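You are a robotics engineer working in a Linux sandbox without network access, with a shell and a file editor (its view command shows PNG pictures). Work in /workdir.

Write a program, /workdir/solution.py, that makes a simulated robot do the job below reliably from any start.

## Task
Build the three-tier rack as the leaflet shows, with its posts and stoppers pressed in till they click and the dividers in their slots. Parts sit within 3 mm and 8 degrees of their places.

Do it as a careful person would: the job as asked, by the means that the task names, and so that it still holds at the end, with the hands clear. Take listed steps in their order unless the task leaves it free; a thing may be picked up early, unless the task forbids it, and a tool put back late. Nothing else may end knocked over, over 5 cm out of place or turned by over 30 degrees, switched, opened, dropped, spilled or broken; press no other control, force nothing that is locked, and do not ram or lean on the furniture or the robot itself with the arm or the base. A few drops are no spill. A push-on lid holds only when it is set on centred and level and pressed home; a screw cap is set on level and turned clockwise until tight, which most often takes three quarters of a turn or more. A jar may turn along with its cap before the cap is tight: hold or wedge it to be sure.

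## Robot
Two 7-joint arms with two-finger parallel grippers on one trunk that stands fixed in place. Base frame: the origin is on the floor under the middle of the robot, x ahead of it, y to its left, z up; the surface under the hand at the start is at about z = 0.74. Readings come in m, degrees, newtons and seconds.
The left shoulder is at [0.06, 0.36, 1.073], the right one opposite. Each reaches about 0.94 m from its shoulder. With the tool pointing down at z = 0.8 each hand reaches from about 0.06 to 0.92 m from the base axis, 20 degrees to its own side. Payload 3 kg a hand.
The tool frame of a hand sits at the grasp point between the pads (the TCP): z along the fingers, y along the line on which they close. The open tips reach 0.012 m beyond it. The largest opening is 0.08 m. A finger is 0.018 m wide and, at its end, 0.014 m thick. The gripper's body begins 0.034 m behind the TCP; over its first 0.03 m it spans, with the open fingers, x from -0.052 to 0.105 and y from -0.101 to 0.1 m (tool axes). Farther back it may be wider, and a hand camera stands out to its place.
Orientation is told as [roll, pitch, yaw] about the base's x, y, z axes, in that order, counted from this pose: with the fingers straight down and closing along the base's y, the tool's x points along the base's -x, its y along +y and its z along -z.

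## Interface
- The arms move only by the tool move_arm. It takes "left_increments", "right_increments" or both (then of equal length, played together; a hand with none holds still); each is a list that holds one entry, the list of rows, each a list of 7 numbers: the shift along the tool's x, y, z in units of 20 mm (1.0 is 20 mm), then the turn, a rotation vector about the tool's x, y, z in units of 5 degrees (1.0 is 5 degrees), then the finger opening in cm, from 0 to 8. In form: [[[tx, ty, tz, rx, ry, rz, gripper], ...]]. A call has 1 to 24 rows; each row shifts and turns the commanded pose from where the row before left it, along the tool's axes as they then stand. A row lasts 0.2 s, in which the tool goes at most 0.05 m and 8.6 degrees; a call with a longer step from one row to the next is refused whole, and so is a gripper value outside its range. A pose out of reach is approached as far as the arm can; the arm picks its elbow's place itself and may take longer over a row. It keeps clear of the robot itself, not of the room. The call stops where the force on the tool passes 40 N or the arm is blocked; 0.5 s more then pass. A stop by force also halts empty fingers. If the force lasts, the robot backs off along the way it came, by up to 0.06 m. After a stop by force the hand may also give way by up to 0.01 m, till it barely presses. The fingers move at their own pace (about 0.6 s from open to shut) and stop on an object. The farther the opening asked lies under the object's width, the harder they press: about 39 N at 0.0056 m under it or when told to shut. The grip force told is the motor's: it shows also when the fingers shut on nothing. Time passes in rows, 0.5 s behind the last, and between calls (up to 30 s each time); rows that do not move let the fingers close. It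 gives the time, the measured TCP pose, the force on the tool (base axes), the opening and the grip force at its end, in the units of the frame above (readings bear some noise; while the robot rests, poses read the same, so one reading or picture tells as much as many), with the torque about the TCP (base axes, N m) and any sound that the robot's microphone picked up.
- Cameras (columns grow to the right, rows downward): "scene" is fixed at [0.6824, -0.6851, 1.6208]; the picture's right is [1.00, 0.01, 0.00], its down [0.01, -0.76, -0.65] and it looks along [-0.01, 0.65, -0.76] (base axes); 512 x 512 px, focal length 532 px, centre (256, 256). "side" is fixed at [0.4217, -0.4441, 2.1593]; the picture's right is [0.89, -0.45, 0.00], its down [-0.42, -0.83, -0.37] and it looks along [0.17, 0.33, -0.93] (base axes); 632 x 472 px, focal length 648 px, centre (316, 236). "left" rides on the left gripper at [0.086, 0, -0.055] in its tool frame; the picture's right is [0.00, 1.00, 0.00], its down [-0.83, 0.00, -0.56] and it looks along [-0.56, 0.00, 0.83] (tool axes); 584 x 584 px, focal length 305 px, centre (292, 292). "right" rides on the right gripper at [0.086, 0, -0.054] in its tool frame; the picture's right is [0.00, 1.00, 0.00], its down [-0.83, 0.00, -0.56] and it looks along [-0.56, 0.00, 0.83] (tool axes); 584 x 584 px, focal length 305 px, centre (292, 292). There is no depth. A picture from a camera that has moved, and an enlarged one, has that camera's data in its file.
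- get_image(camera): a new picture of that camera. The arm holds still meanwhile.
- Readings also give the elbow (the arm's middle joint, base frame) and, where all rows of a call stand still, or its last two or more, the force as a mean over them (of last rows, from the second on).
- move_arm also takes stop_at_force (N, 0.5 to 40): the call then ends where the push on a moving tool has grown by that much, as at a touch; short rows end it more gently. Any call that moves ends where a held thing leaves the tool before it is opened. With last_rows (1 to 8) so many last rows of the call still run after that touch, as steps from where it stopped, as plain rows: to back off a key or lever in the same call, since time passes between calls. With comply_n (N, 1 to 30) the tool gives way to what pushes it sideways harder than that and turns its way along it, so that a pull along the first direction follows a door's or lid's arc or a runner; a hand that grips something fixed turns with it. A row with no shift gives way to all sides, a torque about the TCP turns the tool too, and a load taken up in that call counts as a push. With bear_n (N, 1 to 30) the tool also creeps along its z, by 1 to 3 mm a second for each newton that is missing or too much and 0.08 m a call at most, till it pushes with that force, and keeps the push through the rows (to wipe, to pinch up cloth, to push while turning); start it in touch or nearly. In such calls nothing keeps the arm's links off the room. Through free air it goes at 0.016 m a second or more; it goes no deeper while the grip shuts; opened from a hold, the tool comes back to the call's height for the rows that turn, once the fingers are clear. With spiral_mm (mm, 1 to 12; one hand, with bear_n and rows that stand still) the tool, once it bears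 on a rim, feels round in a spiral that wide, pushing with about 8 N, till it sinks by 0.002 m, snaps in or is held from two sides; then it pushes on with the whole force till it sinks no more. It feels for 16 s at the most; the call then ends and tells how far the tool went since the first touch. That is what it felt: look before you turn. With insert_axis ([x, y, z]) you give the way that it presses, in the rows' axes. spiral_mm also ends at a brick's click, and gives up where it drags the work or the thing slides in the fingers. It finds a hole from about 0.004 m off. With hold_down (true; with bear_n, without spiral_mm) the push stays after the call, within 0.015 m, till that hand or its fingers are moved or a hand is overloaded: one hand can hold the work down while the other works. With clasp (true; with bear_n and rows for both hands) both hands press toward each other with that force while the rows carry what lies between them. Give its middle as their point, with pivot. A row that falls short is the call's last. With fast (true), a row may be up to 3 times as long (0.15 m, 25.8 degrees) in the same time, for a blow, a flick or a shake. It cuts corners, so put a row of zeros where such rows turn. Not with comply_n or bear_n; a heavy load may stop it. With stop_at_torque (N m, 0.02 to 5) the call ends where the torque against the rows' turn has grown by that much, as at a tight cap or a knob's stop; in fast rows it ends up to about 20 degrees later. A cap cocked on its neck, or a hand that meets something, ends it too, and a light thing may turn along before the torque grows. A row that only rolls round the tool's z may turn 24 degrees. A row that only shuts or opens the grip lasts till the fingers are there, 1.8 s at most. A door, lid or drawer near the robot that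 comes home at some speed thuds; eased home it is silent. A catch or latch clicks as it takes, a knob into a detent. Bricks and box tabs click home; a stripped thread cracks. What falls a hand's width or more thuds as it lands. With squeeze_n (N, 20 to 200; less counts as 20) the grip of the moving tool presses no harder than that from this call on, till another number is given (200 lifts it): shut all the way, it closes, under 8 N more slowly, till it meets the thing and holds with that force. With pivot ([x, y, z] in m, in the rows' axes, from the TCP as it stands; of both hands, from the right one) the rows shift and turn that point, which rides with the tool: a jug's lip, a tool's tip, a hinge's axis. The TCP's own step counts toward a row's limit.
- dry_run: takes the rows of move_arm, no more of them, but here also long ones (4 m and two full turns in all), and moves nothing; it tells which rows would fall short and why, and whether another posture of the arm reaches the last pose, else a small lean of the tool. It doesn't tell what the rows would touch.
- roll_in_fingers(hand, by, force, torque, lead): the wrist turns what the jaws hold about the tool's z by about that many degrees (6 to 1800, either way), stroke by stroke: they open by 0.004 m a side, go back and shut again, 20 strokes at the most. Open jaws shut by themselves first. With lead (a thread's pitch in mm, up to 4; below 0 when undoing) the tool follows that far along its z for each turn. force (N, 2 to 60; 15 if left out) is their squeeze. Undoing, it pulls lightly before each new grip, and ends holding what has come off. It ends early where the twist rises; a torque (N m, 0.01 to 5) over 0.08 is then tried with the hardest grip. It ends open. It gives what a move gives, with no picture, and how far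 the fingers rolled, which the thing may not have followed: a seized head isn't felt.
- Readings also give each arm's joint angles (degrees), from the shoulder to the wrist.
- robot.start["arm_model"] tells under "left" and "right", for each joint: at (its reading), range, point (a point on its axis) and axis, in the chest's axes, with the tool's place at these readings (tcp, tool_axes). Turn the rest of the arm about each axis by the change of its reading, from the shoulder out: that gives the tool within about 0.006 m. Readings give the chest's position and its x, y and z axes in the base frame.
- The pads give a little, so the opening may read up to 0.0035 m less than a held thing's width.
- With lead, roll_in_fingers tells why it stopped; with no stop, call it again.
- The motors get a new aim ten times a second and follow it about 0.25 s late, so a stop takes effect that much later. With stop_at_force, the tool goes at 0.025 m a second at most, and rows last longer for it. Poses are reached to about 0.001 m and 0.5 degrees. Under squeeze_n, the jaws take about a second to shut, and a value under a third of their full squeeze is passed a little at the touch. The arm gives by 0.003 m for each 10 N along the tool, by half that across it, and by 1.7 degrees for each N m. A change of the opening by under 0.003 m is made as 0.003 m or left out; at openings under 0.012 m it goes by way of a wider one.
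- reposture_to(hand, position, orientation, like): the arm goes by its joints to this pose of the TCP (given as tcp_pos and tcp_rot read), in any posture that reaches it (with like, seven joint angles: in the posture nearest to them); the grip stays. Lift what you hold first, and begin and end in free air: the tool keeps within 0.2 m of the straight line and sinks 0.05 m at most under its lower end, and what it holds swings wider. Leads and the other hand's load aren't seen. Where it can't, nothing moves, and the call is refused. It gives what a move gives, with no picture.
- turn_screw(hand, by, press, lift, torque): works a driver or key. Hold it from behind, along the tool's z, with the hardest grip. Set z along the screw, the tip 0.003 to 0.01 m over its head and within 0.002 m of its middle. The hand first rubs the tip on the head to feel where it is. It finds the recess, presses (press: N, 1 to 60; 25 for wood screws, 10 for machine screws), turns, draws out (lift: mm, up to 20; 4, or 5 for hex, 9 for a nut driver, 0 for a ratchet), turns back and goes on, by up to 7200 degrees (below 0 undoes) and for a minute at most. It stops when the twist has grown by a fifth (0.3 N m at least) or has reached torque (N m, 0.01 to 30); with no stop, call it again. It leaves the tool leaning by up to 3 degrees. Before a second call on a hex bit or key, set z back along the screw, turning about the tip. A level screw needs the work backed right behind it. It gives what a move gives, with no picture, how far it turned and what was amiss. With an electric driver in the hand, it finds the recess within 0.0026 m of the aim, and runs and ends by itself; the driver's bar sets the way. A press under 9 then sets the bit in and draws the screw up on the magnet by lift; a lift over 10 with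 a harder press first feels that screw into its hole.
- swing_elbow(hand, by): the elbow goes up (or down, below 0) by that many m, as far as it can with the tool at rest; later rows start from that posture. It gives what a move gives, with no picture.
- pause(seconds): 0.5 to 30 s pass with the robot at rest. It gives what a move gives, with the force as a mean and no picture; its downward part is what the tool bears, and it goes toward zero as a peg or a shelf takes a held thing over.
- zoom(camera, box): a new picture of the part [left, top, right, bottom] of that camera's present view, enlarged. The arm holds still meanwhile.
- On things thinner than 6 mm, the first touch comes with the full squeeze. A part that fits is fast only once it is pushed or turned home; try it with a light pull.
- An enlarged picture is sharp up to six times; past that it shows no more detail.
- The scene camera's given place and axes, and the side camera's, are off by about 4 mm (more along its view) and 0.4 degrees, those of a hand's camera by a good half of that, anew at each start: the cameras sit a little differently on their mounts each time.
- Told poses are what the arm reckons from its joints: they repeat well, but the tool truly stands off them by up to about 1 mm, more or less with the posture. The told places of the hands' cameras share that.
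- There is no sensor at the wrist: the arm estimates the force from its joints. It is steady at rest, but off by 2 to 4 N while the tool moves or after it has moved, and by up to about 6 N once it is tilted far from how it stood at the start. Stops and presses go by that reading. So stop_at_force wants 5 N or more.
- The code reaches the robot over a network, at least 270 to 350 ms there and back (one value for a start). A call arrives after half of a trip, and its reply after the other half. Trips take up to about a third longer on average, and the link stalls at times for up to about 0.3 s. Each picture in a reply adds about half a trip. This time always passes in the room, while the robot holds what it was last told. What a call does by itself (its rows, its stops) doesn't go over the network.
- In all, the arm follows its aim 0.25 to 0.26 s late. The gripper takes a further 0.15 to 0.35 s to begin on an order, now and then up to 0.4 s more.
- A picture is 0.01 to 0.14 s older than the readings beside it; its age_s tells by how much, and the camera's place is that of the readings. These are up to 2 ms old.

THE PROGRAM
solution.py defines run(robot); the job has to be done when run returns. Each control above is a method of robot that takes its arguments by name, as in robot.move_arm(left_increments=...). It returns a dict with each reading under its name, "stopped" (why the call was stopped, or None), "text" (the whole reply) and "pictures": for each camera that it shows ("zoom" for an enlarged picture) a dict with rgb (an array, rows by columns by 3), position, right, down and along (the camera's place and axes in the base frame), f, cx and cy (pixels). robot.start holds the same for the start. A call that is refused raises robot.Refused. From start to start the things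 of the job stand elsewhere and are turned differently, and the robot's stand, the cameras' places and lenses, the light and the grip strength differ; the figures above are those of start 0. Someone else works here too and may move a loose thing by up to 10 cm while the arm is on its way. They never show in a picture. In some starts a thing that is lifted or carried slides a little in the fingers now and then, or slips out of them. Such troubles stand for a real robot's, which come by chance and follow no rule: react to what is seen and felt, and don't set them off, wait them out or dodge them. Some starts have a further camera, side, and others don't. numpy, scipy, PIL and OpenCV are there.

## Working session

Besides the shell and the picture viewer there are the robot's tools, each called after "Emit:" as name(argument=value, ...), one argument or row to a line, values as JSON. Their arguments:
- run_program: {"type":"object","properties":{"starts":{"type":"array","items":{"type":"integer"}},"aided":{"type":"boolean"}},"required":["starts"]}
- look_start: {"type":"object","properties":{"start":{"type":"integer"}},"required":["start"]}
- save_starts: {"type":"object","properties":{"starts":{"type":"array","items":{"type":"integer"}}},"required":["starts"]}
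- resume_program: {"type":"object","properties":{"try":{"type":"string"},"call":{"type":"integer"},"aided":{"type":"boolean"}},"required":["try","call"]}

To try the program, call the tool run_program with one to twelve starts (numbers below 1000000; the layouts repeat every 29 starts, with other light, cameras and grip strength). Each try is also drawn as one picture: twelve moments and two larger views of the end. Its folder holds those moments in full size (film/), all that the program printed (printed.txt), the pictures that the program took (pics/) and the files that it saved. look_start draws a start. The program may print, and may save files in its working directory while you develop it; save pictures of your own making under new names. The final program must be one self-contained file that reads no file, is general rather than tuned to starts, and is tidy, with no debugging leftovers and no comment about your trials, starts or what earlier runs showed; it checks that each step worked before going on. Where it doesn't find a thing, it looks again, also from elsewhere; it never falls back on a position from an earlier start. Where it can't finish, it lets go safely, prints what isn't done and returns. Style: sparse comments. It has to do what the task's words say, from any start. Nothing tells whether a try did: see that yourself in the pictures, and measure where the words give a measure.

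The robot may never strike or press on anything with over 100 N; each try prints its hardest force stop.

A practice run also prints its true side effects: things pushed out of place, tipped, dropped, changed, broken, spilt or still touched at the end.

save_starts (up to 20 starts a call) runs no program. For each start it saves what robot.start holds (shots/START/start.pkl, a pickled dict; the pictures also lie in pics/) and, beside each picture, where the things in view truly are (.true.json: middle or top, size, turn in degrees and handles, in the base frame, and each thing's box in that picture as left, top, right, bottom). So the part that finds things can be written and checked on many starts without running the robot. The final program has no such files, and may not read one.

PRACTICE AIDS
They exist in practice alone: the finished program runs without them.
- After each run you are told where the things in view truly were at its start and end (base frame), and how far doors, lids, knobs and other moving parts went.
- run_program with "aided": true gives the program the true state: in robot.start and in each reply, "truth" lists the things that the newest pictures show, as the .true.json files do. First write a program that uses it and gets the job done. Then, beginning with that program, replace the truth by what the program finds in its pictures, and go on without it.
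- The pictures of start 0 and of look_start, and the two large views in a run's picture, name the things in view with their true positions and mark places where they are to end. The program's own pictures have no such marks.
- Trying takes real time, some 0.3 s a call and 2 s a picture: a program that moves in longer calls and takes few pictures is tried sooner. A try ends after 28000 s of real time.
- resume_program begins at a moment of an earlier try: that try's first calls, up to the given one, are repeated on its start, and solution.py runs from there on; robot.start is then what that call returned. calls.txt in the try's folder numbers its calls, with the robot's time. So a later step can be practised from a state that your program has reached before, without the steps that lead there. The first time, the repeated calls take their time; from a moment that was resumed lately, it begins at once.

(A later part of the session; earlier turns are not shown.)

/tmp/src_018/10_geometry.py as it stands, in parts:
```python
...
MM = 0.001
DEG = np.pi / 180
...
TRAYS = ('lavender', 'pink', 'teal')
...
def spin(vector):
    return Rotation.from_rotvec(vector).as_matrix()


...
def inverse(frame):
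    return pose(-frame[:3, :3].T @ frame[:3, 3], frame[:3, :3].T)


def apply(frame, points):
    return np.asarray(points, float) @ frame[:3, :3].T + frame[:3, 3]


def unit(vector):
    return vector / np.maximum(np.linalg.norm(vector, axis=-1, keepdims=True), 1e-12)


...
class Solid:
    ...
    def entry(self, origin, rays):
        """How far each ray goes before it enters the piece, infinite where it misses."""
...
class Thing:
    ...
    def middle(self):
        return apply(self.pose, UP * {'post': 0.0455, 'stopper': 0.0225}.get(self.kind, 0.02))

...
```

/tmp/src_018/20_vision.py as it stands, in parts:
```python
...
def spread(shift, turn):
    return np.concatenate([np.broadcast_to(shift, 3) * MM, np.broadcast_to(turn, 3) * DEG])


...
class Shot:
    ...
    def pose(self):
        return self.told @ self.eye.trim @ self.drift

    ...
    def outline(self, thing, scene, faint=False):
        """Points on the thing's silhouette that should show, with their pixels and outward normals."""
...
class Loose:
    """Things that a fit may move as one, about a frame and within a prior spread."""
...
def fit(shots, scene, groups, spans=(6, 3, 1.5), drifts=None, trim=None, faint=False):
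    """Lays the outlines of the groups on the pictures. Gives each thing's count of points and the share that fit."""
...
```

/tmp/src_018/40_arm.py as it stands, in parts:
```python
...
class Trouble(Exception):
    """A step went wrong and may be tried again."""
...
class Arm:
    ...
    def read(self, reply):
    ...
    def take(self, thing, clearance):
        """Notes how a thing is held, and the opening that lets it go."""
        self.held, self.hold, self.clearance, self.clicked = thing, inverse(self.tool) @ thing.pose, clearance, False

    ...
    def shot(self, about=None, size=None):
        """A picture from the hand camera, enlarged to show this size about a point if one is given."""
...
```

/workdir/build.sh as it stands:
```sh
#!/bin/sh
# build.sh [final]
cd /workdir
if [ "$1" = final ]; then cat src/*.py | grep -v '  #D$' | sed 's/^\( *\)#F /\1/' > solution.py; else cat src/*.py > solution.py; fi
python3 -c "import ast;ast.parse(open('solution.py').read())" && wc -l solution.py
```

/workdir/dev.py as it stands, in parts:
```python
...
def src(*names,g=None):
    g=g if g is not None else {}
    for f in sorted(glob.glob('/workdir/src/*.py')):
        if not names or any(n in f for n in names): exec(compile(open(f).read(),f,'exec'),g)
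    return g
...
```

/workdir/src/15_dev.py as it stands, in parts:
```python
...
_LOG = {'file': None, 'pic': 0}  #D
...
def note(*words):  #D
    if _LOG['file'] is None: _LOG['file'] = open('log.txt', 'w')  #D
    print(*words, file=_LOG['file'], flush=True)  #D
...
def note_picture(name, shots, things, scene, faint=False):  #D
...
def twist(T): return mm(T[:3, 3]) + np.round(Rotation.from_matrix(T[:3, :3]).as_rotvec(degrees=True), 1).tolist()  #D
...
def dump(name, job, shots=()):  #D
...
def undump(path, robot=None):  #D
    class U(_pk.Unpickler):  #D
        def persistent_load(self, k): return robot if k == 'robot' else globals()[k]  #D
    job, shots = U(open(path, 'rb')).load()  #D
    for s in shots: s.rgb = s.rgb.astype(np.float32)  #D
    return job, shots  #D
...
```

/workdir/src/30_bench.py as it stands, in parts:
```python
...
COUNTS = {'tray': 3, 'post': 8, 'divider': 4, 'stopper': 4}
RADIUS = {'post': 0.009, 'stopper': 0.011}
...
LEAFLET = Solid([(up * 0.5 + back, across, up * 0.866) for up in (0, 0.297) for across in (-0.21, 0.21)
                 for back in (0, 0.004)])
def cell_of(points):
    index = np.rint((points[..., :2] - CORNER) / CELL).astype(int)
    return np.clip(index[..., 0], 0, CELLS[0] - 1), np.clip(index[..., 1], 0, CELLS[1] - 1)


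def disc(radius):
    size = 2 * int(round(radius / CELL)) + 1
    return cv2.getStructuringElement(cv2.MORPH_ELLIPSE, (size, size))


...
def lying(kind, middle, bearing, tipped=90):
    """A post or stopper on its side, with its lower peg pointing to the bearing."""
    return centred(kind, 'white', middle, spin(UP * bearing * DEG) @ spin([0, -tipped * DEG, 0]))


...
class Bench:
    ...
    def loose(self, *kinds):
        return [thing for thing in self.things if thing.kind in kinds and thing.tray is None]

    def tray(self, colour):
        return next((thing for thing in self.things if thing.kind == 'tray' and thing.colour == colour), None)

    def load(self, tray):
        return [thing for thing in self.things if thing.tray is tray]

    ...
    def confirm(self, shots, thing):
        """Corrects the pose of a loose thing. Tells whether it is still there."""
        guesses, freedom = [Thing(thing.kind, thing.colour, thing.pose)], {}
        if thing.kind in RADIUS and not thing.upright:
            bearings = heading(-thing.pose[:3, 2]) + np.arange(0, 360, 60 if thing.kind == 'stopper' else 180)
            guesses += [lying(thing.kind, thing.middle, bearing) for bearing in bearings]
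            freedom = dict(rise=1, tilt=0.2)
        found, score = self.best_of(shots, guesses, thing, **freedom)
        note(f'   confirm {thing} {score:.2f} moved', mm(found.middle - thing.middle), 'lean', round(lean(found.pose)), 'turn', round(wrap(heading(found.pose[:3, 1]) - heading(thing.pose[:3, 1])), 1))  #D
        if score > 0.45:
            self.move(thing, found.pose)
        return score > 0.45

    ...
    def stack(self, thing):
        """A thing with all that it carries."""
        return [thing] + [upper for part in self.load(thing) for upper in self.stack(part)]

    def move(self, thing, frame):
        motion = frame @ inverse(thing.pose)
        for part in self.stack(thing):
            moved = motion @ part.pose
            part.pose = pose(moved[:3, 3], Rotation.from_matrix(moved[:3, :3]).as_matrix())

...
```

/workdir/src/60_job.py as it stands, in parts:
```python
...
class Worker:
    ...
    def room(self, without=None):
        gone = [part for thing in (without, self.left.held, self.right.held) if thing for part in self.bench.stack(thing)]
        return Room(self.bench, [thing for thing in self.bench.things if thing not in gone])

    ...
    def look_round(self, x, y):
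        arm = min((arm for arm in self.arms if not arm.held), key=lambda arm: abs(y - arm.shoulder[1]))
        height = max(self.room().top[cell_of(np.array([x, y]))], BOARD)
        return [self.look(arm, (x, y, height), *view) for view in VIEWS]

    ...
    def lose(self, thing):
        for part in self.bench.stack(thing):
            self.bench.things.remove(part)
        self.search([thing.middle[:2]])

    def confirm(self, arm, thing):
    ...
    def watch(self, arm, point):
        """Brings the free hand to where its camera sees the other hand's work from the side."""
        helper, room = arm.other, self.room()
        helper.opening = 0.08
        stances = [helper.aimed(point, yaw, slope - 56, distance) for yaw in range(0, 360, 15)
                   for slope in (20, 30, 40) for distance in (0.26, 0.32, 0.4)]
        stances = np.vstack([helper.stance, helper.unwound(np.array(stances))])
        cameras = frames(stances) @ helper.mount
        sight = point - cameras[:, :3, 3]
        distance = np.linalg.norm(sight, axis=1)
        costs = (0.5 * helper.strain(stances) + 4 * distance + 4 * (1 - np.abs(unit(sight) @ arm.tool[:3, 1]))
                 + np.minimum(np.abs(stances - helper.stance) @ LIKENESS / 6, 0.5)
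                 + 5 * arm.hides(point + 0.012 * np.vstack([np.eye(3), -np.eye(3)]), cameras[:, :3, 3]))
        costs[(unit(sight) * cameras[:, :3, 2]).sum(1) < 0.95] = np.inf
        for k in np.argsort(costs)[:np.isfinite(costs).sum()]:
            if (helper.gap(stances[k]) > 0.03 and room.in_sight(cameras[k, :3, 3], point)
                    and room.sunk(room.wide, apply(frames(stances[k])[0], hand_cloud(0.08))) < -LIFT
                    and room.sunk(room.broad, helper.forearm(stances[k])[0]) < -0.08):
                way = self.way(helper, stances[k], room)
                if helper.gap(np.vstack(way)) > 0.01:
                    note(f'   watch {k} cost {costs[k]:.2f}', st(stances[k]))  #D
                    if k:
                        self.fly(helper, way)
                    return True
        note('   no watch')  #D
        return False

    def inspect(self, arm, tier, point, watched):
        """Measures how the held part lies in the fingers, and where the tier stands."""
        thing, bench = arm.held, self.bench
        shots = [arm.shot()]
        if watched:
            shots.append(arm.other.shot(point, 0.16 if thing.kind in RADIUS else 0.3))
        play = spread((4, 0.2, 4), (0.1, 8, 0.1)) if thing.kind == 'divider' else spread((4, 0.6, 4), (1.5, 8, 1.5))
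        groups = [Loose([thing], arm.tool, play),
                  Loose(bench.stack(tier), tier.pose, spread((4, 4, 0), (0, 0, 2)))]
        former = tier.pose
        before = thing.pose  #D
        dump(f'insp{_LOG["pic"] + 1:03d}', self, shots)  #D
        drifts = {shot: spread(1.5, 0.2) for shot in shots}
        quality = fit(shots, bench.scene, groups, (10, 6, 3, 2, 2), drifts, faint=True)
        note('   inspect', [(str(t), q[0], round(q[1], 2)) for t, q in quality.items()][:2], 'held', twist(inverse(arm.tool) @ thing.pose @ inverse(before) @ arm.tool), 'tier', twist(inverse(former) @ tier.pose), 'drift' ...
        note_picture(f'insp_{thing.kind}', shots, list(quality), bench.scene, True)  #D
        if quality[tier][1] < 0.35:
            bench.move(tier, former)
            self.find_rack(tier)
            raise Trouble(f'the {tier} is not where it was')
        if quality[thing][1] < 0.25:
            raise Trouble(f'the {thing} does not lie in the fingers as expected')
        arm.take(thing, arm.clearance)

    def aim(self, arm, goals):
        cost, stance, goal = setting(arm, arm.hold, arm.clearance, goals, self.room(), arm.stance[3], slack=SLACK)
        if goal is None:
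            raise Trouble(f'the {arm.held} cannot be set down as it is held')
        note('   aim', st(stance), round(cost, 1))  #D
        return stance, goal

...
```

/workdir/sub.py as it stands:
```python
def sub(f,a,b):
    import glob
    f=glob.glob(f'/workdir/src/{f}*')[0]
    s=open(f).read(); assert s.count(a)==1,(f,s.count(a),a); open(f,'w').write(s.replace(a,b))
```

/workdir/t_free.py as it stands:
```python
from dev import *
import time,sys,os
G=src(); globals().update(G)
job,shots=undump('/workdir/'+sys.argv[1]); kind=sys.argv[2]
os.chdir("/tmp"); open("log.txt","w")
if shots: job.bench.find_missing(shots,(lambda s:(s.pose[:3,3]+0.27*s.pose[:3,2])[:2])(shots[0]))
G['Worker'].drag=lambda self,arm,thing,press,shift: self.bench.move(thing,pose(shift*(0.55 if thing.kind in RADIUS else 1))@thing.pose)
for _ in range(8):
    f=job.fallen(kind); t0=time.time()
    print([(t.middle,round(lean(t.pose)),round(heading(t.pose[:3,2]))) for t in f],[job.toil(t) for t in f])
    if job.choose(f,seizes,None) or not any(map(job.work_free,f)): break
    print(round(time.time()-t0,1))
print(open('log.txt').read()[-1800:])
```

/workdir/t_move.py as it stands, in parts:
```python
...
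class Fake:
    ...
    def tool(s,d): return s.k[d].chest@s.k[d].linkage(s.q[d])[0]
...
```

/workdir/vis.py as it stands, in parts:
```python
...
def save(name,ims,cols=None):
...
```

```bash
cd /workdir && grep -v picture runs/021_start95/log.txt | grep -v ' stray ' | cut -c1-220 | awk '/TROUBLE/{n++} n>=3 && n<4' | grep -v 'w 0.08\|w 0.079' | tail -42
```

```text
TROUBLE the white stopper is not where it was 
   confirm lavender tray 0.86 moved [0.8, -5.3, 0.0] lean 0 turn 1.6
STEP stopper teal [0.7711 0.0622 0.9853]
work free white stopper 37 [(1.2, [-9.7, 2.6]), (1.8, [-10.0, 17.3]), (1.8, [29.0, 7.8]), (1.9, [39.0, 22.5]), (2.1, [26.0, 15.0]), (2.4, [31.8, 31.8]), (2.4, [43.5, 11.6]), (2.7, [21.2, 21.2])]
   drag right (0.6711 -0.0495 0.9993 90.0 0.0 -12.0) [29.0, 7.8, 0.0]
      t1733 r (0.6709 -0.0491 1.0298 90.0 0.1 -11.9) err [-0.2, 0.4, 0.5] [0.0, 0.1, 0.1] F [1.3, 0.3, 2.5] w 0.0 q [20, 24, 6, 94, 10, 58, -70]   
      t1734 r (0.6712 -0.0495 1.0114 90.0 0.1 -11.9) err [0.1, -0.0, 0.1] [0.0, 0.1, 0.1] F [0.2, -0.2, 3.5] w 0.0 q [20, 24, 6, 95, 10, 56, -71]   
      t1737 r (0.6716 -0.0497 0.9995 90.0 0.2 -11.9) err [0.5, -0.2, 12.2] [0.0, 0.2, 0.1] F [-0.2, 0.8, 5.0] w 0.0 q [20, 25, 6, 96, 10, 54, -71] {'stop_at_force': 7} stopped in row 10 (right hand): the force on the too
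      t1740 r (0.6996 -0.0420 0.9969 90.1 0.0 -12.0) err [-1.0, -0.1, -0.1] [0.1, -0.2, -0.1] F [0.0, 1.2, 4.0] w 0.0 q [20, 31, 6, 88, 10, 57, -71] {'stop_at_force': 20}  
      t1741 r (0.6995 -0.0424 1.0369 90.1 -0.1 -12.0) err [-0.7, -0.4, -0.1] [0.0, -0.2, -0.1] F [0.5, -0.8, 0.6] w 0.0 q [19, 29, 6, 85, 9, 62, -70]   
   confirm white stopper 0.29 moved [-4.5, -4.0, 1.4] lean 90 turn 176.5
search [ 0.6939 -0.049 ] {'tray': 0, 'post': 0, 'divider': 0, 'stopper': 1}
   found white stopper [ 0.6577 -0.148   1.0082] lean 1
pick white stopper at [ 0.6577 -0.148   1.0082] left cost 1.19 (0.6577 -0.1479 1.0167 -30.0 0.0 -22.0)
   confirm white stopper 0.76 moved [-2.0, 0.2, -0.3] lean 1 turn -0.0
   grip (0.6558 -0.1477 1.0164 -30.0 0.0 -22.0) 0.036 cost 1.24
      t1806 l (0.6575 -0.1479 1.0588 -30.2 0.1 -22.1) err [0.0, -0.1, 0.4] [-0.1, 0.1, -0.1] F [-1.0, -0.6, -0.5] w 0.0362 q [40, 33, 1, 80, -6, 45, 14]   
      t1807 l (0.6560 -0.1480 1.0585 -30.2 0.1 -22.1) err [0.2, -0.3, 0.1] [-0.2, 0.1, -0.1] F [-0.7, -2.0, 0.6] w 0.0362 q [40, 33, 1, 81, -6, 45, 15]   
      t1808 l (0.6557 -0.1473 1.0496 -30.2 0.1 -22.1) err [-0.1, 0.4, 0.2] [-0.2, 0.1, -0.1] F [-1.1, -1.7, 0.5] w 0.0362 q [40, 33, 1, 82, -7, 44, 15]   
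      t1810 l (0.6558 -0.1477 1.0162 -29.9 -0.2 -21.9) err [0.0, -0.0, -0.2] [0.1, -0.2, 0.1] F [-1.9, -1.4, 1.1] w 0.0362 q [40, 35, 1, 84, -7, 40, 15] {'stop_at_force': 10}  
      t1812 l (0.6558 -0.1478 1.0165 -29.9 -0.2 -21.9) err [0.0, -0.1, 0.2] [0.1, -0.1, 0.1] F [-2.0, -1.6, 1.1] w 0.0207 q [40, 35, 1, 84, -7, 40, 15]   
      t1814 l (0.6555 -0.1478 1.0461 -29.8 -0.4 -21.7) err [-0.3, -0.1, -0.3] [0.1, -0.3, 0.2] F [-0.9, -1.4, -2.6] w 0.0207 q [40, 33, 1, 82, -6, 44, 15]   
   aim (0.7712 0.0621 1.0164 -28.0 1.0 -21.7) 0.1
      t1817 l (0.7707 0.0626 1.0504 -27.8 1.4 -21.7) err [-0.5, 0.5, -0.0] [0.2, 0.4, 0.0] F [-0.1, -2.8, -1.8] w 0.0207 q [22, 30, 1, 86, 0, 42, -6]   
   watch 38 cost 2.23 (0.6716 -0.1101 1.1340 60.0 0.0 -36.0)
   inspect [('white stopper', 74, 0.24), ('teal tray', 342, 0.07)] held [-1.4, -0.2, -4.0, -0.3, 10.0, -0.6] tier [4.7, 0.6, -0.0, 0.0, -0.0, -0.4] drift [3.1, 5.1, -0.5, -0.3, -0.0, -0.2] [1.9, -0.5, -2.4, 0.1, 0.2, -0.
      t1829 l (0.6003 0.5701 1.1104 -0.1 0.0 -0.2) err [0.3, 0.1, 0.4] [-0.1, 0.0, -0.2] F [-0.2, -2.2, -0.1] w 0.0207 q [-4, 4, -18, 108, 1, 68, -22]   
      t1831 l (0.6005 0.5702 1.1098 -0.1 0.0 -0.1) err [0.4, 0.2, -0.3] [-0.1, 0.0, -0.0] F [-1.1, -2.0, 0.9] w 0.0207 q [-19, 4, -2, 108, 0, 68, -22] elbow  
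   rack moved [0.0, 0.0, 0.0, 0.0, 0.0, 0.0]
```

```bash
cd /workdir && python3 - <<'E'
from sub import sub
sub('30', '''        """Corrects the pose of a loose thing. Tells whether it is still there."""
''', '''        """Corrects the pose of a loose thing. Tells whether it is still there, or too hidden to say otherwise."""
''')
sub('30', '''        return score > 0.45

    def gone(self, shots, things):
        """Those of these loose things that the pictures should show and do not."""
        return [thing for thing in things
                if sum(len(shot.outline(thing, self.scene)[0]) for shot in shots) > 30 and not self.confirm(shots, thing)]
''', '''        return score > 0.45 or sum(len(shot.outline(thing, self.scene)[0]) for shot in shots) < 30
''')
sub('30', '''        near = [thing for thing in self.loose('post', 'divider', 'stopper')
                if np.linalg.norm(thing.middle[:2] - spot) < 0.15]
        for thing in self.gone(shots[-3:], near):
            self.things.remove(thing)
''', '''        for thing in self.loose(*COUNTS):
            if np.linalg.norm(thing.middle[:2] - spot) < 0.15:
                if self.load(thing):
                    self.find_rack(shots[-3:])
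                elif not self.confirm(shots[-3:], thing) and thing.kind != 'tray':
                    self.things.remove(thing)
''')
sub('30', '''        """Takes in new pictures of a spot, round which the small parts may have been knocked about."""''',
 '''        """Takes in new pictures of a spot, round which other things may have been knocked about too."""''')
sub('30', '''    def find_rack(self, shots, tier):
        """Follows the rack, by its top tier, to where it stands now."""
        base, former = self.tray(TRAYS[0]), tier.pose
''', '''    def top_tier(self):
        return [part for part in self.stack(self.tray(TRAYS[0])) if part.kind == 'tray'][-1]

    def find_rack(self, shots):
        """Follows the rack, by its top tier, to where it stands now."""
        base, tier = self.tray(TRAYS[0]), self.top_tier()
        former = tier.pose
''')
sub('30', '''            if fit(shots, self.scene, [group], (9, 5, 3, 2))[tier][1] < 0.45:
''', '''            seen, share = fit(shots, self.scene, [group], (9, 5, 3, 2))[tier]
            if seen < 100 or share < 0.45:
''')
sub('30', '''                if score < 0.5 or thing.middle[2] < floor[cell_of(thing.middle)] - 4 * MM:
''', '''                if thing.upright and any(part.tray and part.kind == kind
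                                         and np.linalg.norm(part.middle - thing.middle) < 0.03 for part in self.things):
                    continue
                if score < 0.5 or thing.middle[2] < floor[cell_of(thing.middle)] - 4 * MM:
''')
sub('60', '''        gone = bench.gone(shots, bench.loose(*COUNTS))
        for thing in gone:
            if bench.load(thing):
                self.find_rack(thing)
''', '''        gone = [thing for thing in bench.loose(*COUNTS) if not bench.confirm(shots, thing)]
        for thing in gone:
            if bench.load(thing):
                self.find_rack()
''')
sub('60', '''    def find_rack(self, tier):
        tier = max((part for part in self.bench.stack(tier) if part.kind == 'tray'), key=lambda part: part.pose[2, 3])
        self.bench.find_rack(self.look_round(*tier.middle[:2]), tier)
''', '''    def find_rack(self):
        self.bench.find_rack(self.look_round(*self.bench.top_tier().middle[:2]))
''')
sub('60', '''            if self.bench.load(thing):
                self.find_rack(thing)
            else:
                self.lose(thing)''', '''            if self.bench.load(thing):
                self.find_rack()
            else:
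                self.lose(thing)''')
sub('60', 'self.find_rack(tier)', 'self.find_rack()')
sub('60', '''        if not self.bench.confirm(self.look_round(*thing.middle[:2]), thing):
            self.lose(thing)
''', '''        self.lose(thing)
''')
sub('60', '''        around, inside = cv2.blur(room.top, (101, 101)), cv2.erode(self.bench.bare, disc(0.04))
''', '''        around = cv2.blur(room.top, (101, 101)) + cv2.blur(room.wide, (15, 15))
        inside = cv2.erode(self.bench.bare, disc(0.04))
''')
sub('60', "for k in (2, 4, 6, 9, 14, 22, 30):", "for k in (4, 6, 9, 14, 22, 30):")
sub('60', "min(toil, 9) + k / 20 - 60 * gain", "min(toil, 10) + k / 30 - 60 * gain")
E
grep -n "find_rack" src/*.py | cut -c1-140; python3 t_free.py runs/018_start95/trouble1478.pkl stopper | cut -c1-250;  python3 t_free.py runs/016_start75/search048_1.pkl divider | cut -c1-250; grep -v '^      t' runs/022_start96/log.txt | grep -v picture | cut -c1-200 | grep -B12 -A3 TROUBLE
```

```text
src/30_bench.py:247:    def find_rack(self, shots):
src/30_bench.py:367:                    self.find_rack(shots[-3:])
src/60_job.py:134:                self.find_rack()
src/60_job.py:139:    def find_rack(self):
src/60_job.py:140:        self.bench.find_rack(self.look_round(*self.bench.top_tier().middle[:2]))
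src/60_job.py:153:                self.find_rack()
src/60_job.py:262:            self.find_rack()
[(array([ 0.6617, -0.0505,  0.9739]), 89, -163)] [inf]
3.2
[(array([ 0.6856, -0.0441,  0.9739]), 89, -163)] [np.float64(6.794554717204898)]
work free white stopper 21 [(1.1, [43.5, 11.6]), (1.6, [39.0, 22.5]), (1.6, [26.0, 15.0]), (1.7, [29.0, 7.8]), (2.1, [45.0, 0.0]), (2.6, [30.0, 0.0]), (2.8, [31.8, 31.8]), (3.4, [21.2, 21.2])]
   drag right (0.6706 -0.0433 0.9985 60.0 0.0 -12.0) [43.5, 11.6, 0.0]

[(array([ 0.6479, -0.1757,  0.7509]), 90, -83)] [inf]
pick white stopper at [0.6323 0.1426 0.7598] left cost 2.09 (0.6323 0.1426 0.7624 -72.6 0.0 0.0)
   confirm white stopper 0.00 moved [0.0, 0.0, 0.0] lean 90 turn 0.0
search [0.6323 0.1426] {'tray': 0, 'post': 0, 'divider': 0, 'stopper': 1}
   confirm white stopper 0.87 moved [0.3, 0.0, 0.1] lean 75 turn 3.7
   confirm white stopper 0.90 moved [0.3, -0.4, -0.0] lean 90 turn 0.3
   confirm white stopper 0.90 moved [0.4, -0.2, 0.6] lean 90 turn 4.3
   stray stopper 330 [0.7078 0.1182 0.7637] [40.0, 28.0, 40.0] 0.89 [0.7118 0.1158 0.7612] lean 73
   stray stopper 88 [0.6295 0.0817 0.8002] [32.0, 36.0, 104.0] 0.17 [0.6386 0.0659 0.7703] lean 99
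   stray stopper 54 [0.5666 0.1486 0.9482] [28.0, 12.0, 36.0] 0.17 [0.5678 0.1472 0.9497] lean 85
   stray stopper 50 [ 0.6374 -0.0256  0.8162] [4.0, 52.0, 64.0] 0.26 [ 0.6479 -0.0287  0.8073] lean 99
   stray stopper 34 [0.5614 0.1135 0.9132] [20.0, 20.0, 48.0] 0.27 [0.5618 0.117  0.9164] lean 65
   found white stopper [0.7118 0.1158 0.7612] lean 73
TROUBLE the white stopper is not where it was 
STEP stopper teal [ 0.8496 -0.0593  0.9849]
relay stopper 336 [1.1, 1.2, 1.2, 1.2, 1.2, 1.3, 1.4, 1.4] 2.8
pick white stopper at [0.5368 0.115  0.7516] left cost 2.77 (0.5304 0.1184 0.7545 17.9 0.0 0.0)
--
   grip (0.5872 0.2443 0.7832 -99.0 0.0 30.0) 0.036 cost 2.59
   aim (0.6415 0.0687 1.0113 -85.7 0.1 -62.3) 1.3
   watch 14 cost 2.52 (0.4720 0.0180 1.1668 15.0 0.0 -26.0)
   inspect [('white stopper', 75, 0.55), ('teal tray', 481, 0.89)] held [-4.3, -0.2, 3.7, -0.2, 13.0, -0.5] tier [0.2, -1.3, 0.0, -0.0, -0.0, 0.2] drift [-0.0, -0.9, 0.7, -0.5, -0.0, 0.1] [1.0, -1.3, 
   inspect [('white stopper', 80, 0.46), ('teal tray', 464, 0.92)] held [-4.2, -0.4, 4.5, 0.3, 8.0, 0.9] tier [-0.7, 0.1, 0.0, -0.0, -0.0, -0.1] drift [0.0, 0.3, 1.3, 0.1, 0.1, 0.1] [1.4, -0.8, 3.4, -
   inspect [('white stopper', 105, 0.4), ('teal tray', 471, 0.89)] held [-3.3, -0.0, 7.0, -0.1, -4.0, 1.6] tier [1.0, 3.1, 0.0, 0.0, -0.0, -0.2] drift [-0.8, 0.6, -1.6, 1.1, 0.2, 0.2] [-0.2, -0.1, 1.3
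   down to 9.8 mm, aside [0.4, 0.2]
   down to 9.8 mm, aside [-0.6, -0.1]
   down to 9.8 mm, aside [0.4, -0.2]
   inspect [('white stopper', 107, 0.38), ('teal tray', 542, 0.87)] held [-7.2, -0.2, 2.0, 0.5, 14.8, -0.1] tier [-0.2, -1.8, 0.0, -0.0, -0.0, 0.2] drift [-0.5, -0.3, 0.6, -0.2, 0.0, 0.1] [0.6, -0.5, 
   inspect [('white stopper', 108, 0.25), ('teal tray', 458, 0.67)] held [0.9, -0.1, 5.1, 0.6, -3.9, -2.0] tier [0.0, -0.6, 0.0, -0.0, -0.0, 0.1] drift [-0.8, 0.3, 0.9, 0.0, 0.0, -0.0] [0.9, -1.2, 2.7
   inspect [('white stopper', 120, 0.13), ('teal tray', 463, 0.62)] held [3.0, -0.2, 1.2, 0.7, -3.3, -1.7] tier [-0.6, -4.0, -0.0, -0.0, 0.0, 0.2] drift [-1.1, 2.4, 6.8, 0.1, -0.0, 0.1] [3.6, -0.1, 3.
TROUBLE the white stopper does not lie in the fingers as expected 
STEP stopper teal [ 0.85   -0.0542  0.9849]
   aim (0.6473 0.0959 0.9959 -98.9 0.0 -90.2) 2.4
   watch 1 cost 2.09 (0.4991 0.0676 1.1135 0.0 0.0 -36.0)
--
   down to 15.8 mm, aside [-0.7, -0.5]
   down to 13.4 mm, aside [0.8, 0.4]
   inspect [('white stopper', 104, 0.33), ('teal tray', 450, 0.58)] held [1.2, -0.0, -0.3, 0.0, -2.6, 1.0] tier [0.0, 0.1, 0.0, -0.0, -0.0, 0.0] drift [-1.5, -0.3, -0.1, -0.1, -0.1, 0.2] [-0.1, -1.3, 
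   down to 12.8 mm, aside [0.1, 0.2]
   down to 12.7 mm, aside [-0.3, 0.6]
   down to 14.8 mm, aside [-0.1, -0.9]
   inspect [('white stopper', 105, 0.4), ('teal tray', 457, 0.57)] held [4.4, -0.1, -1.0, 0.0, -11.4, 1.6] tier [0.2, 0.2, 0.0, -0.0, -0.0, 0.0] drift [-1.4, -0.7, -0.5, -0.1, -0.0, 0.1] [-0.3, -1.9, 
   inspect [('white stopper', 104, 0.45), ('teal tray', 456, 0.58)] held [4.0, -0.2, -2.1, 0.2, -9.0, 1.6] tier [-0.4, -0.6, 0.0, -0.0, -0.0, 0.1] drift [-1.3, -0.4, 0.7, -0.0, -0.0, 0.1] [-0.1, -2.2,
   inspect [('white stopper', 102, 0.45), ('teal tray', 488, 0.85)] held [6.3, -0.1, -1.2, -0.9, -13.4, 2.3] tier [0.0, -0.8, 0.0, -0.0, -0.0, 0.1] drift [-1.1, 0.2, 0.8, -0.1, -0.1, -0.2] [-0.1, -1.9
   down to 11.6 mm, aside [0.1, -0.1]
   down to 11.1 mm, aside [-2.0, 0.2]
   down to 14.0 mm, aside [2.4, -0.2]
TROUBLE the white stopper does not go into its place 
   aim (0.5903 0.2472 0.7930 -92.6 3.2 31.2) 0.3
   confirm white stopper 0.85 moved [2.6, -6.8, -1.1] lean 89 turn 7.7
   confirm lavender tray 0.84 moved [1.2, -0.5, -0.0] lean 0 turn 0.2Traceback (most recent call last):
  File "/workdir/t_free.py", line 11, in <module>
    if job.choose(f,seizes,None) or not any(map(job.work_free,f)): break
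                                        ~~~^^^^^^^^^^^^^^^^^^^^^^
  File "/workdir/src/60_job.py", line 502, in work_free
    inside = cv2.erode(self.bench.bare, disc(0.04))
cv2.error: OpenCV(4.12.0) :-1: error: (-5:Bad argument) in function 'erode'
> Overload resolution failed:
>  - src data type = bool is not supported
>  - Expected Ptr<cv::UMat> for argument 'src'
```

```bash
cd /workdir && grep -n -A14 'grip (0.5872 0.2443' runs/022_start96/log.txt | cut -c1-210; grep -B8 'grip (0.5872 0.2443' runs/022_start96/log.txt | grep -v '^      t' | cut -c1-200
```

```text
593:   grip (0.5872 0.2443 0.7832 -99.0 0.0 30.0) 0.036 cost 2.59
594-      t1027 l (0.5876 0.2471 0.8265 -99.9 -0.2 37.8) err [-0.0, -0.2, 0.6] [-0.2, -0.1, -0.1] F [-1.1, 1.2, 0.1] w 0.036 q [25, 28, -4, 121, -48, 51, -42]   
595-      t1028 l (0.5875 0.2442 0.8251 -99.2 0.1 30.0) err [0.3, -0.1, -0.1] [-0.1, 0.1, 0.0] F [-1.7, 1.7, 1.0] w 0.036 q [21, 26, -2, 123, -43, 45, -46]   
596-      t1030 l (0.5873 0.2446 0.8161 -99.2 0.0 30.1) err [0.1, 0.3, -0.1] [-0.2, 0.0, 0.1] F [-1.0, 1.0, 1.4] w 0.036 q [21, 27, -2, 122, -43, 45, -45]   
597-      t1032 l (0.5878 0.2444 0.7830 -98.7 0.1 30.1) err [0.6, 0.1, -0.2] [0.4, 0.1, 0.1] F [-0.7, 0.8, 0.6] w 0.036 q [21, 32, -3, 121, -44, 42, -43] {'stop_at_force': 10}  
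598-      t1033 l (0.5877 0.2444 0.7829 -98.7 0.1 30.1) err [0.3, 0.1, -0.2] [0.3, 0.1, 0.1] F [-0.7, 1.0, 0.4] w 0.0206 q [21, 32, -3, 121, -44, 42, -43]   
599-      t1035 l (0.5870 0.2442 0.8132 -98.7 0.0 30.0) err [-0.5, -0.1, 0.2] [0.1, -0.0, -0.1] F [-1.0, 1.4, 0.0] w 0.0206 q [21, 28, -2, 122, -43, 45, -45]   
600-   aim (0.6415 0.0687 1.0113 -85.7 0.1 -62.3) 1.3
601-      t1039 l (0.6414 0.0686 1.0448 -85.7 0.1 -62.2) err [-0.0, -0.1, -0.5] [-0.0, 0.1, 0.1] F [0.1, 1.9, 2.8] w 0.0206 q [-17, 18, 36, 115, 70, 51, -118]   
602-      t1041 l (0.6418 0.0683 1.0453 -85.7 0.3 -62.2) err [0.4, -0.4, 0.2] [0.0, 0.2, 0.1] F [-1.5, 1.4, 1.2] w 0.0206 q [9, 15, 7, 114, 77, 57, -120] elbow  
603-   watch 14 cost 2.52 (0.4720 0.0180 1.1668 15.0 0.0 -26.0)
604-      t1046 r (0.4737 0.0181 1.1672 14.8 0.2 -25.8) err [1.7, 0.1, 0.4] [-0.2, 0.2, 0.2] F [-1.5, 0.6, 2.3] w 0.08 q [11, -14, 32, 126, -6, 44, 32]   
605-      t1048 r (0.4724 0.0173 1.1670 14.9 0.2 -26.1) err [-0.2, -0.8, 0.1] [-0.0, 0.1, -0.2] F [-0.7, 1.0, 0.6] w 0.08 q [43, -12, 2, 126, -18, 45, 40] elbow  
606-   inspect [('white stopper', 75, 0.55), ('teal tray', 481, 0.89)] held [-4.3, -0.2, 3.7, -0.2, 13.0, -0.5] tier [0.2, -1.3, 0.0, -0.0, -0.0, 0.2] drift [-0.0, -0.9, 0.7, -0.5, -0.0, 0.1] [1.0, -1.3, 2.8, -
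607-   picture v049_insp_stopper
   confirm white stopper 0.66 moved [-1.1, 1.4, -1.1] lean 92 turn 13.4
   picture v047_at_stopper
   confirm white stopper 0.67 moved [-0.0, -0.1, -0.5] lean 92 turn 0.6
   picture v048_at_stopper
   grip (0.5872 0.2443 0.7832 -99.0 0.0 30.0) 0.036 cost 2.59
```

```bash
cd /workdir && python3 - <<'E'
from PIL import Image
import glob
d='/workdir/runs/022_start96/'
a=Image.open(d+'v048_at_stopper.jpg'); b=Image.open(d+'v049_insp_stopper.jpg'); c=Image.open(d+'v051_insp_stopper.jpg')
W=Image.new('RGB',(1400,934))
W.paste(a.crop((172,150,412,390)).resize((467,467),Image.BICUBIC),(0,0))
W.paste(b.crop((172,200,412,440)).resize((467,467),Image.BICUBIC),(467,0)); W.paste(b.crop((584+140,140,584+440,440)).resize((467,467),Image.BICUBIC),(934,0))
W.paste(Image.open(d+'v047_at_stopper.jpg').resize((467,467)),(0,467))
W.paste(c.crop((172,200,412,440)).resize((467,467),Image.BICUBIC),(467,467)); W.paste(c.crop((584+140,140,584+440,440)).resize((467,467),Image.BICUBIC),(934,467))
W.save('/tmp/a.png')
E
grep -v '^      t' runs/022_start96/log.txt | grep -B22 'grip (0.5872 0.2443' | head -16| cut -c1-170
```

```text
   stray stopper 34 [0.5614 0.1135 0.9132] [20.0, 20.0, 48.0] 0.27 [0.5618 0.117  0.9164] lean 65
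   picture v042_search
   found white stopper [0.7118 0.1158 0.7612] lean 73
TROUBLE the white stopper is not where it was 
STEP stopper teal [ 0.8496 -0.0593  0.9849]
relay stopper 336 [1.1, 1.2, 1.2, 1.2, 1.2, 1.3, 1.4, 1.4] 2.8
pick white stopper at [0.5368 0.115  0.7516] left cost 2.77 (0.5304 0.1184 0.7545 17.9 0.0 0.0)
   confirm white stopper 0.89 moved [-0.3, -0.1, 0.1] lean 72 turn -0.6
   picture v043_at_stopper
   confirm white stopper 0.88 moved [-0.1, 0.1, -0.0] lean 72 turn -0.5
   picture v044_at_stopper
   confirm white stopper 0.81 moved [0.3, -0.1, -0.0] lean 72 turn 0.6
   picture v045_at_stopper
   grip (0.5377 0.1198 0.7542 -192.3 0.0 0.0) 0.046 cost 4.43
   aim (0.5874 0.2441 0.7846 -213.6 -18.9 2.1) 10.3
   confirm white stopper 0.49 moved [3.8, 6.6, -1.0] lean 89 turn -3.0
```

View /tmp/a.png

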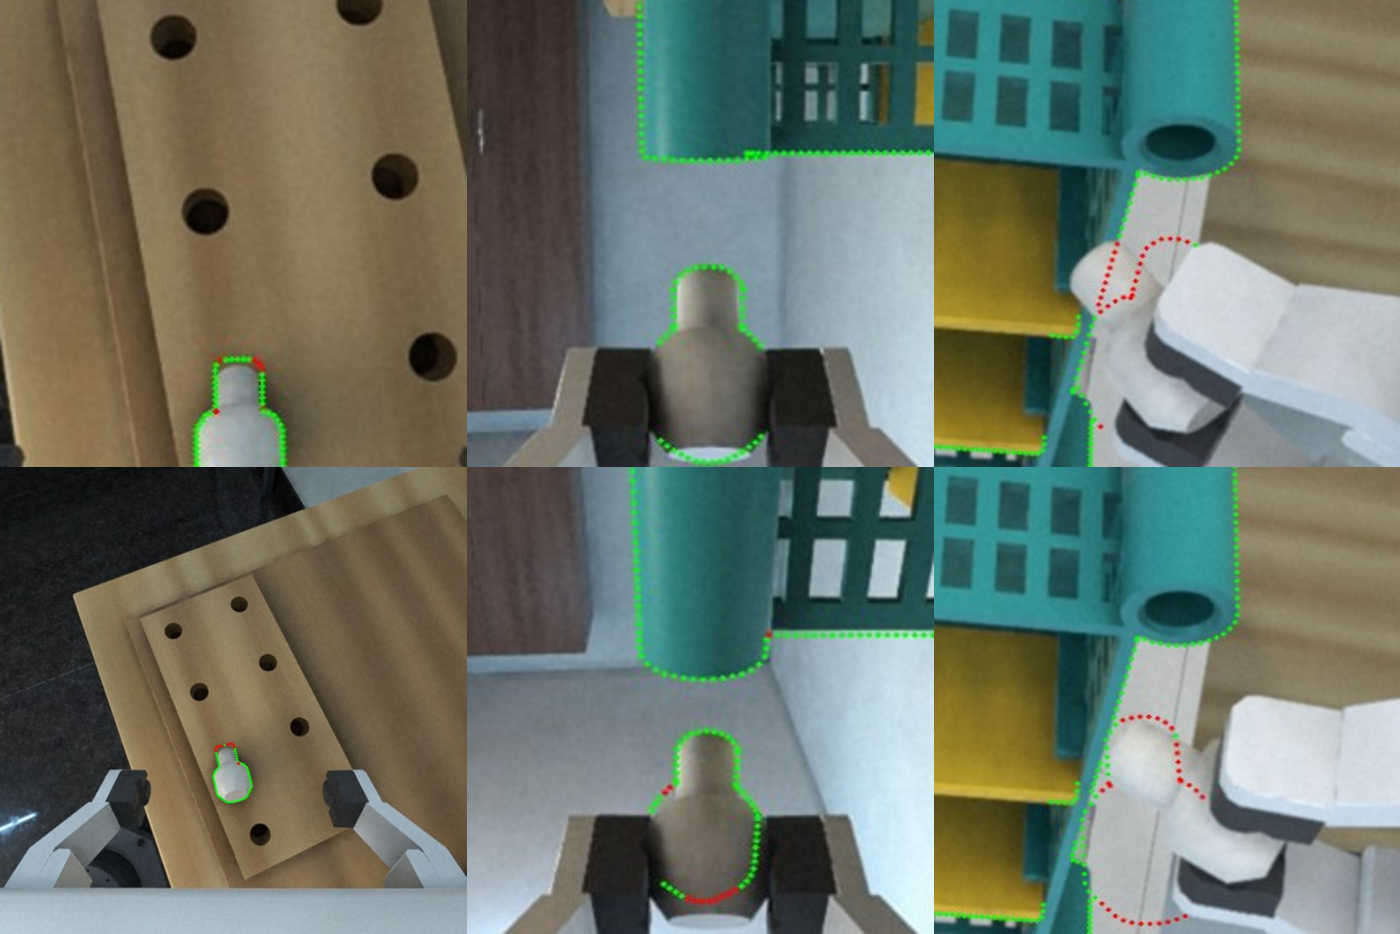

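```bash
cd /workdir && grep -h "inspect \[('white" runs/01[3-9]*/log.txt runs/020*/log.txt | sed -E "s/.*inspect \[\('white ([a-z]+)', ([0-9]+), ([0-9.]+)\).*/\1 \3/" | python3 -c "
import sys,numpy as np,collections
d=collections.defaultdict(list)
for l in sys.stdin: k,v=l.split(); d[k].append(float(v))
for k,v in d.items(): print(k,len(v),np.percentile(v,[0,2,5,10,25,50,90]))
"
cat > t_multi.py <<'E'
from dev import *
import time,sys,os
G=src(); globals().update(G)
for path in sys.argv[1:]:
  print(path)
  for tip in (0,-25,25,-45,45):
    job,shots=undump('/workdir/'+path)
    arm=[a for a in job.arms if a.held][0]; thing=arm.held; bench=job.bench; tier=bench.top_tier()
    before=thing.pose; former=tier.pose
    thing.pose=arm.tool@pose(turn=spin([0,tip*DEG,0]))@arm.hold
    groups=[Loose([thing],arm.tool,spread((4,0.6,4),(1.5,8,1.5))),Loose(bench.stack(tier),tier.pose,spread((4,4,0),(0,0,2)))]
    q=fit(shots,bench.scene,groups,(10,6,3,2,2),{s:spread(1.5,0.2) for s in shots},faint=True)
    print('  ',tip,q[thing][0],round(q[thing][1],2),round(q[tier][1],2),twist(inverse(arm.tool)@thing.pose@inverse(before)@arm.tool),twist(inverse(former)@tier.pose)[:2])
E
python3 t_multi.py runs/022_start96/insp049.pkl runs/022_start96/insp051.pkl $(ls runs/020_start98/insp*.pkl | tail -2)
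```

```text
post 123 [0.72 0.74 0.77 0.81 0.86 0.94 0.98]
stopper 51 [0.38  0.59  0.665 0.74  0.825 0.9   0.99 ]
runs/022_start96/insp049.pkl
   0 76 0.57 0.9 [-4.3, -0.2, 3.6, -0.2, 12.3, -0.5] [0.2, -1.3]
   -25 84 0.63 0.93 [-0.4, -0.3, 2.4, 0.2, -24.2, -0.4] [0.1, -1.1]
   25 71 0.38 0.92 [-3.5, 0.1, 5.4, 0.2, 33.7, -1.8] [1.2, -1.4]
   -45 87 0.61 0.93 [-1.0, -0.2, 2.7, 0.0, -22.2, -2.9] [0.4, -1.2]
   45 57 0.51 0.86 [-6.4, -0.1, 5.2, 0.3, 46.3, -1.5] [0.8, -1.6]
runs/022_start96/insp051.pkl
   0 105 0.41 0.89 [-2.9, -0.1, 6.9, -0.0, -4.7, 2.1] [0.9, 3.2]
   -25 106 0.4 0.96 [-3.4, 0.0, 7.4, 0.3, -6.0, 1.6] [1.2, 3.5]
   25 98 0.3 0.95 [-3.4, -0.0, 6.2, 0.3, 18.6, 0.3] [1.1, 3.4]
   -45 84 0.55 0.89 [15.6, 0.1, 6.3, 0.2, -59.8, -0.3] [1.6, 4.6]
   45 82 0.28 0.94 [-14.4, -0.0, 11.4, 0.3, 74.4, 1.2] [1.0, 3.0]
runs/020_start98/insp032.pkl
   0 79 0.91 0.7 [-0.4, 0.1, -0.1, -0.2, 2.4, -0.2] [-0.1, 0.6]
   -25 79 0.91 0.7 [-0.4, 0.1, -0.1, 0.3, 2.3, 0.2] [-0.1, 0.5]
   25 71 0.35 0.89 [6.6, -0.0, -7.8, -1.2, 9.0, 1.5] [-0.1, 0.6]
   -45 76 0.43 0.7 [8.5, 0.1, 3.1, 1.9, -68.2, -2.2] [-0.3, 0.6]
   45 69 0.33 0.57 [1.9, -0.0, -1.6, 0.3, 41.8, -1.6] [3.3, -0.1]
runs/020_start98/insp036.pkl
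   0 89 0.97 0.73 [-0.5, -0.1, 1.4, -0.1, 0.8, -0.2] [0.9, -1.1]
   -25 87 0.4 0.73 [5.2, -0.2, 1.9, -1.2, -33.0, 1.0] [0.7, -1.3]
   25 81 0.32 0.73 [5.5, -0.1, -6.0, 1.7, 5.6, -1.4] [0.4, -1.5]
   -45 75 0.13 0.74 [3.7, 0.2, -3.7, 2.0, -36.2, -1.5] [-0.3, -0.3]
   45 78 0.46 0.59 [-1.7, -0.5, -0.6, 2.9, 40.1, -2.7] [-0.3, -2.8]
```

```bash
cd /workdir && python3 - <<'E'
from sub import sub
s=open('src/60_job.py').read()
a=s.index("        groups = [Loose([thing], arm.tool, play),"); b=s.index("    def aim(self, arm, goals):")
s=s[:a]+'''        former, results = tier.pose, []
        dump(f'insp{_LOG["pic"] + 1:03d}', self, shots)  #D
        for tipped in (0, -22, 22) if thing.kind in RADIUS else (0,):
            thing.pose = arm.tool @ pose(turn=spin([0, tipped * DEG, 0])) @ arm.hold
            for shot in shots:
                shot.drift = np.eye(4)
            groups = [Loose([thing], arm.tool, play), Loose(bench.stack(tier), former, spread((4, 4, 0), (0, 0, 2)))]
            drifts = {shot: spread(1.5, 0.2) for shot in shots}
            quality = fit(shots, bench.scene, groups, (10, 6, 3, 2, 2), drifts, faint=True)
            note('   inspect', [(str(t), q[0], round(q[1], 2)) for t, q in quality.items()][:2], 'held', twist(inverse(arm.tool) @ thing.pose @ inverse(arm.hold)), 'tier', twist(inverse(former) @ tier.pose), 'drift', *[twist(sh.drift) for sh in shots])  #D
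            if not tipped: note_picture(f'insp_{thing.kind}', shots, list(quality), bench.scene, True)  #D
            results.append((quality[thing][1], thing.pose, quality[tier][1], tier.pose))
            bench.move(tier, former)
            if quality[thing][1] > 0.7:
                break
        share, thing.pose, tier_share, frame = max(results, key=lambda result: result[0])
        if tier_share < 0.35:
            self.find_rack()
            raise Trouble(f'the {tier} is not where it was')
        if share < 0.25:
            raise Trouble(f'the {thing} does not lie in the fingers as expected')
        bench.move(tier, frame)
        arm.take(thing, arm.clearance)

'''+s[b:]
open('src/60_job.py','w').write(s)
sub('60', '''        costs[(unit(sight) * cameras[:, :3, 2]).sum(1) < 0.95] = np.inf
''', '''        if self.bench.leaflet and arm.held.colour == 'white':
            # A white part shows badly against the leaflet.
            back = inverse(self.bench.leaflet.pose)
            costs += 0.7 * np.isfinite(LEAFLET.entry(apply(back, point), unit(sight) @ back[:3, :3].T))
        costs[(unit(sight) * cameras[:, :3, 2]).sum(1) < 0.95] = np.inf
''')
sub('30', '''            guesses += [lying(thing.kind, thing.middle, bearing) for bearing in bearings]
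''', '''            guesses += [lying(thing.kind, thing.middle, bearing, tipped) for bearing in bearings
                        for tipped in ((90, 73) if thing.kind == 'stopper' else (90,))]
''')
E
./build.sh
```

```text
2252 solution.py
```

Emit:
resume_program(
  try="018_start95",
  call=638,
)

```text
start 95: the program ran to its end; ended at 1891 s after 195 calls; force stops 0; side effects: none; picture: runs/023_start95/film.png
truly, at the start (base frame, m): lavender rack tray middle [0.785, -0.053, 0.769], turned -111.0 degrees; pink rack tray middle [0.834, 0.299, 0.769], turned 12.0 degrees; teal rack tray middle [0.79, -0.315, 0.769], turned -90.0 degrees; yellow divider middle [0.627, -0.24, 0.769], turned -90.0 degrees; yellow divider middle [0.627, -0.292, 0.769], turned -90.0 degrees; yellow divider middle [0.627, -0.344, 0.769], turned -90.0 degrees; yellow divider middle [0.627, -0.396, 0.769], turned -90.0 degrees; white rack post middle [0.59, 0.305, 0.796], turned 180.0 degrees; white rack post middle [0.59, 0.253, 0.796], turned 180.0 degrees; white rack post middle [0.59, 0.201, 0.796], turned 180.0 degrees; white rack post middle [0.59, 0.149, 0.796], turned 180.0 degrees; white rack post middle [0.645, 0.305, 0.796], turned 180.0 degrees; white rack post middle [0.645, 0.253, 0.796], turned 180.0 degrees; white rack post middle [0.645, 0.201, 0.796], turned 180.0 degrees; white rack post middle [0.645, 0.149, 0.796], turned 180.0 degrees; white corner stopper middle [0.583, -0.194, 0.76], turned 86.0 degrees
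truly, at the end (base frame, m): lavender rack tray middle [0.735, -0.029, 0.769], turned -90.0 degrees; pink rack tray middle [0.736, -0.029, 0.874], turned -90.0 degrees; teal rack tray middle [0.736, -0.03, 0.979], turned -90.0 degrees; yellow divider middle [0.735, -0.06, 0.773], turned -90.0 degrees; yellow divider middle [0.735, 0.002, 0.773], turned -90.0 degrees; yellow divider middle [0.736, -0.061, 0.983], turned -90.0 degrees; yellow divider middle [0.736, 0.001, 0.983], turned -90.0 degrees; white rack post middle [0.666, -0.127, 0.821], turned 178.0 degrees; white rack post middle [0.667, 0.071, 0.821], turned -180.0 degrees; white rack post middle [0.666, -0.128, 0.926], turned 180.0 degrees; white rack post middle [0.804, -0.128, 0.821], turned 78.0 degrees; white rack post middle [0.805, 0.07, 0.821], turned 179.0 degrees; white rack post middle [0.804, -0.129, 0.926], turned -92.0 degrees; white rack post middle [0.805, 0.069, 0.926], turned 177.0 degrees; white rack post middle [0.667, 0.07, 0.926], turned 179.0 degrees; white corner stopper middle [0.667, 0.07, 1.002], turned 156.0 degrees
Trying again, as the white stopper does not go into its place.
Trying again, as the white stopper cannot be set down as it is held.
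Trying again, as the white stopper cannot be set down as it is held.
The rack is built.
```

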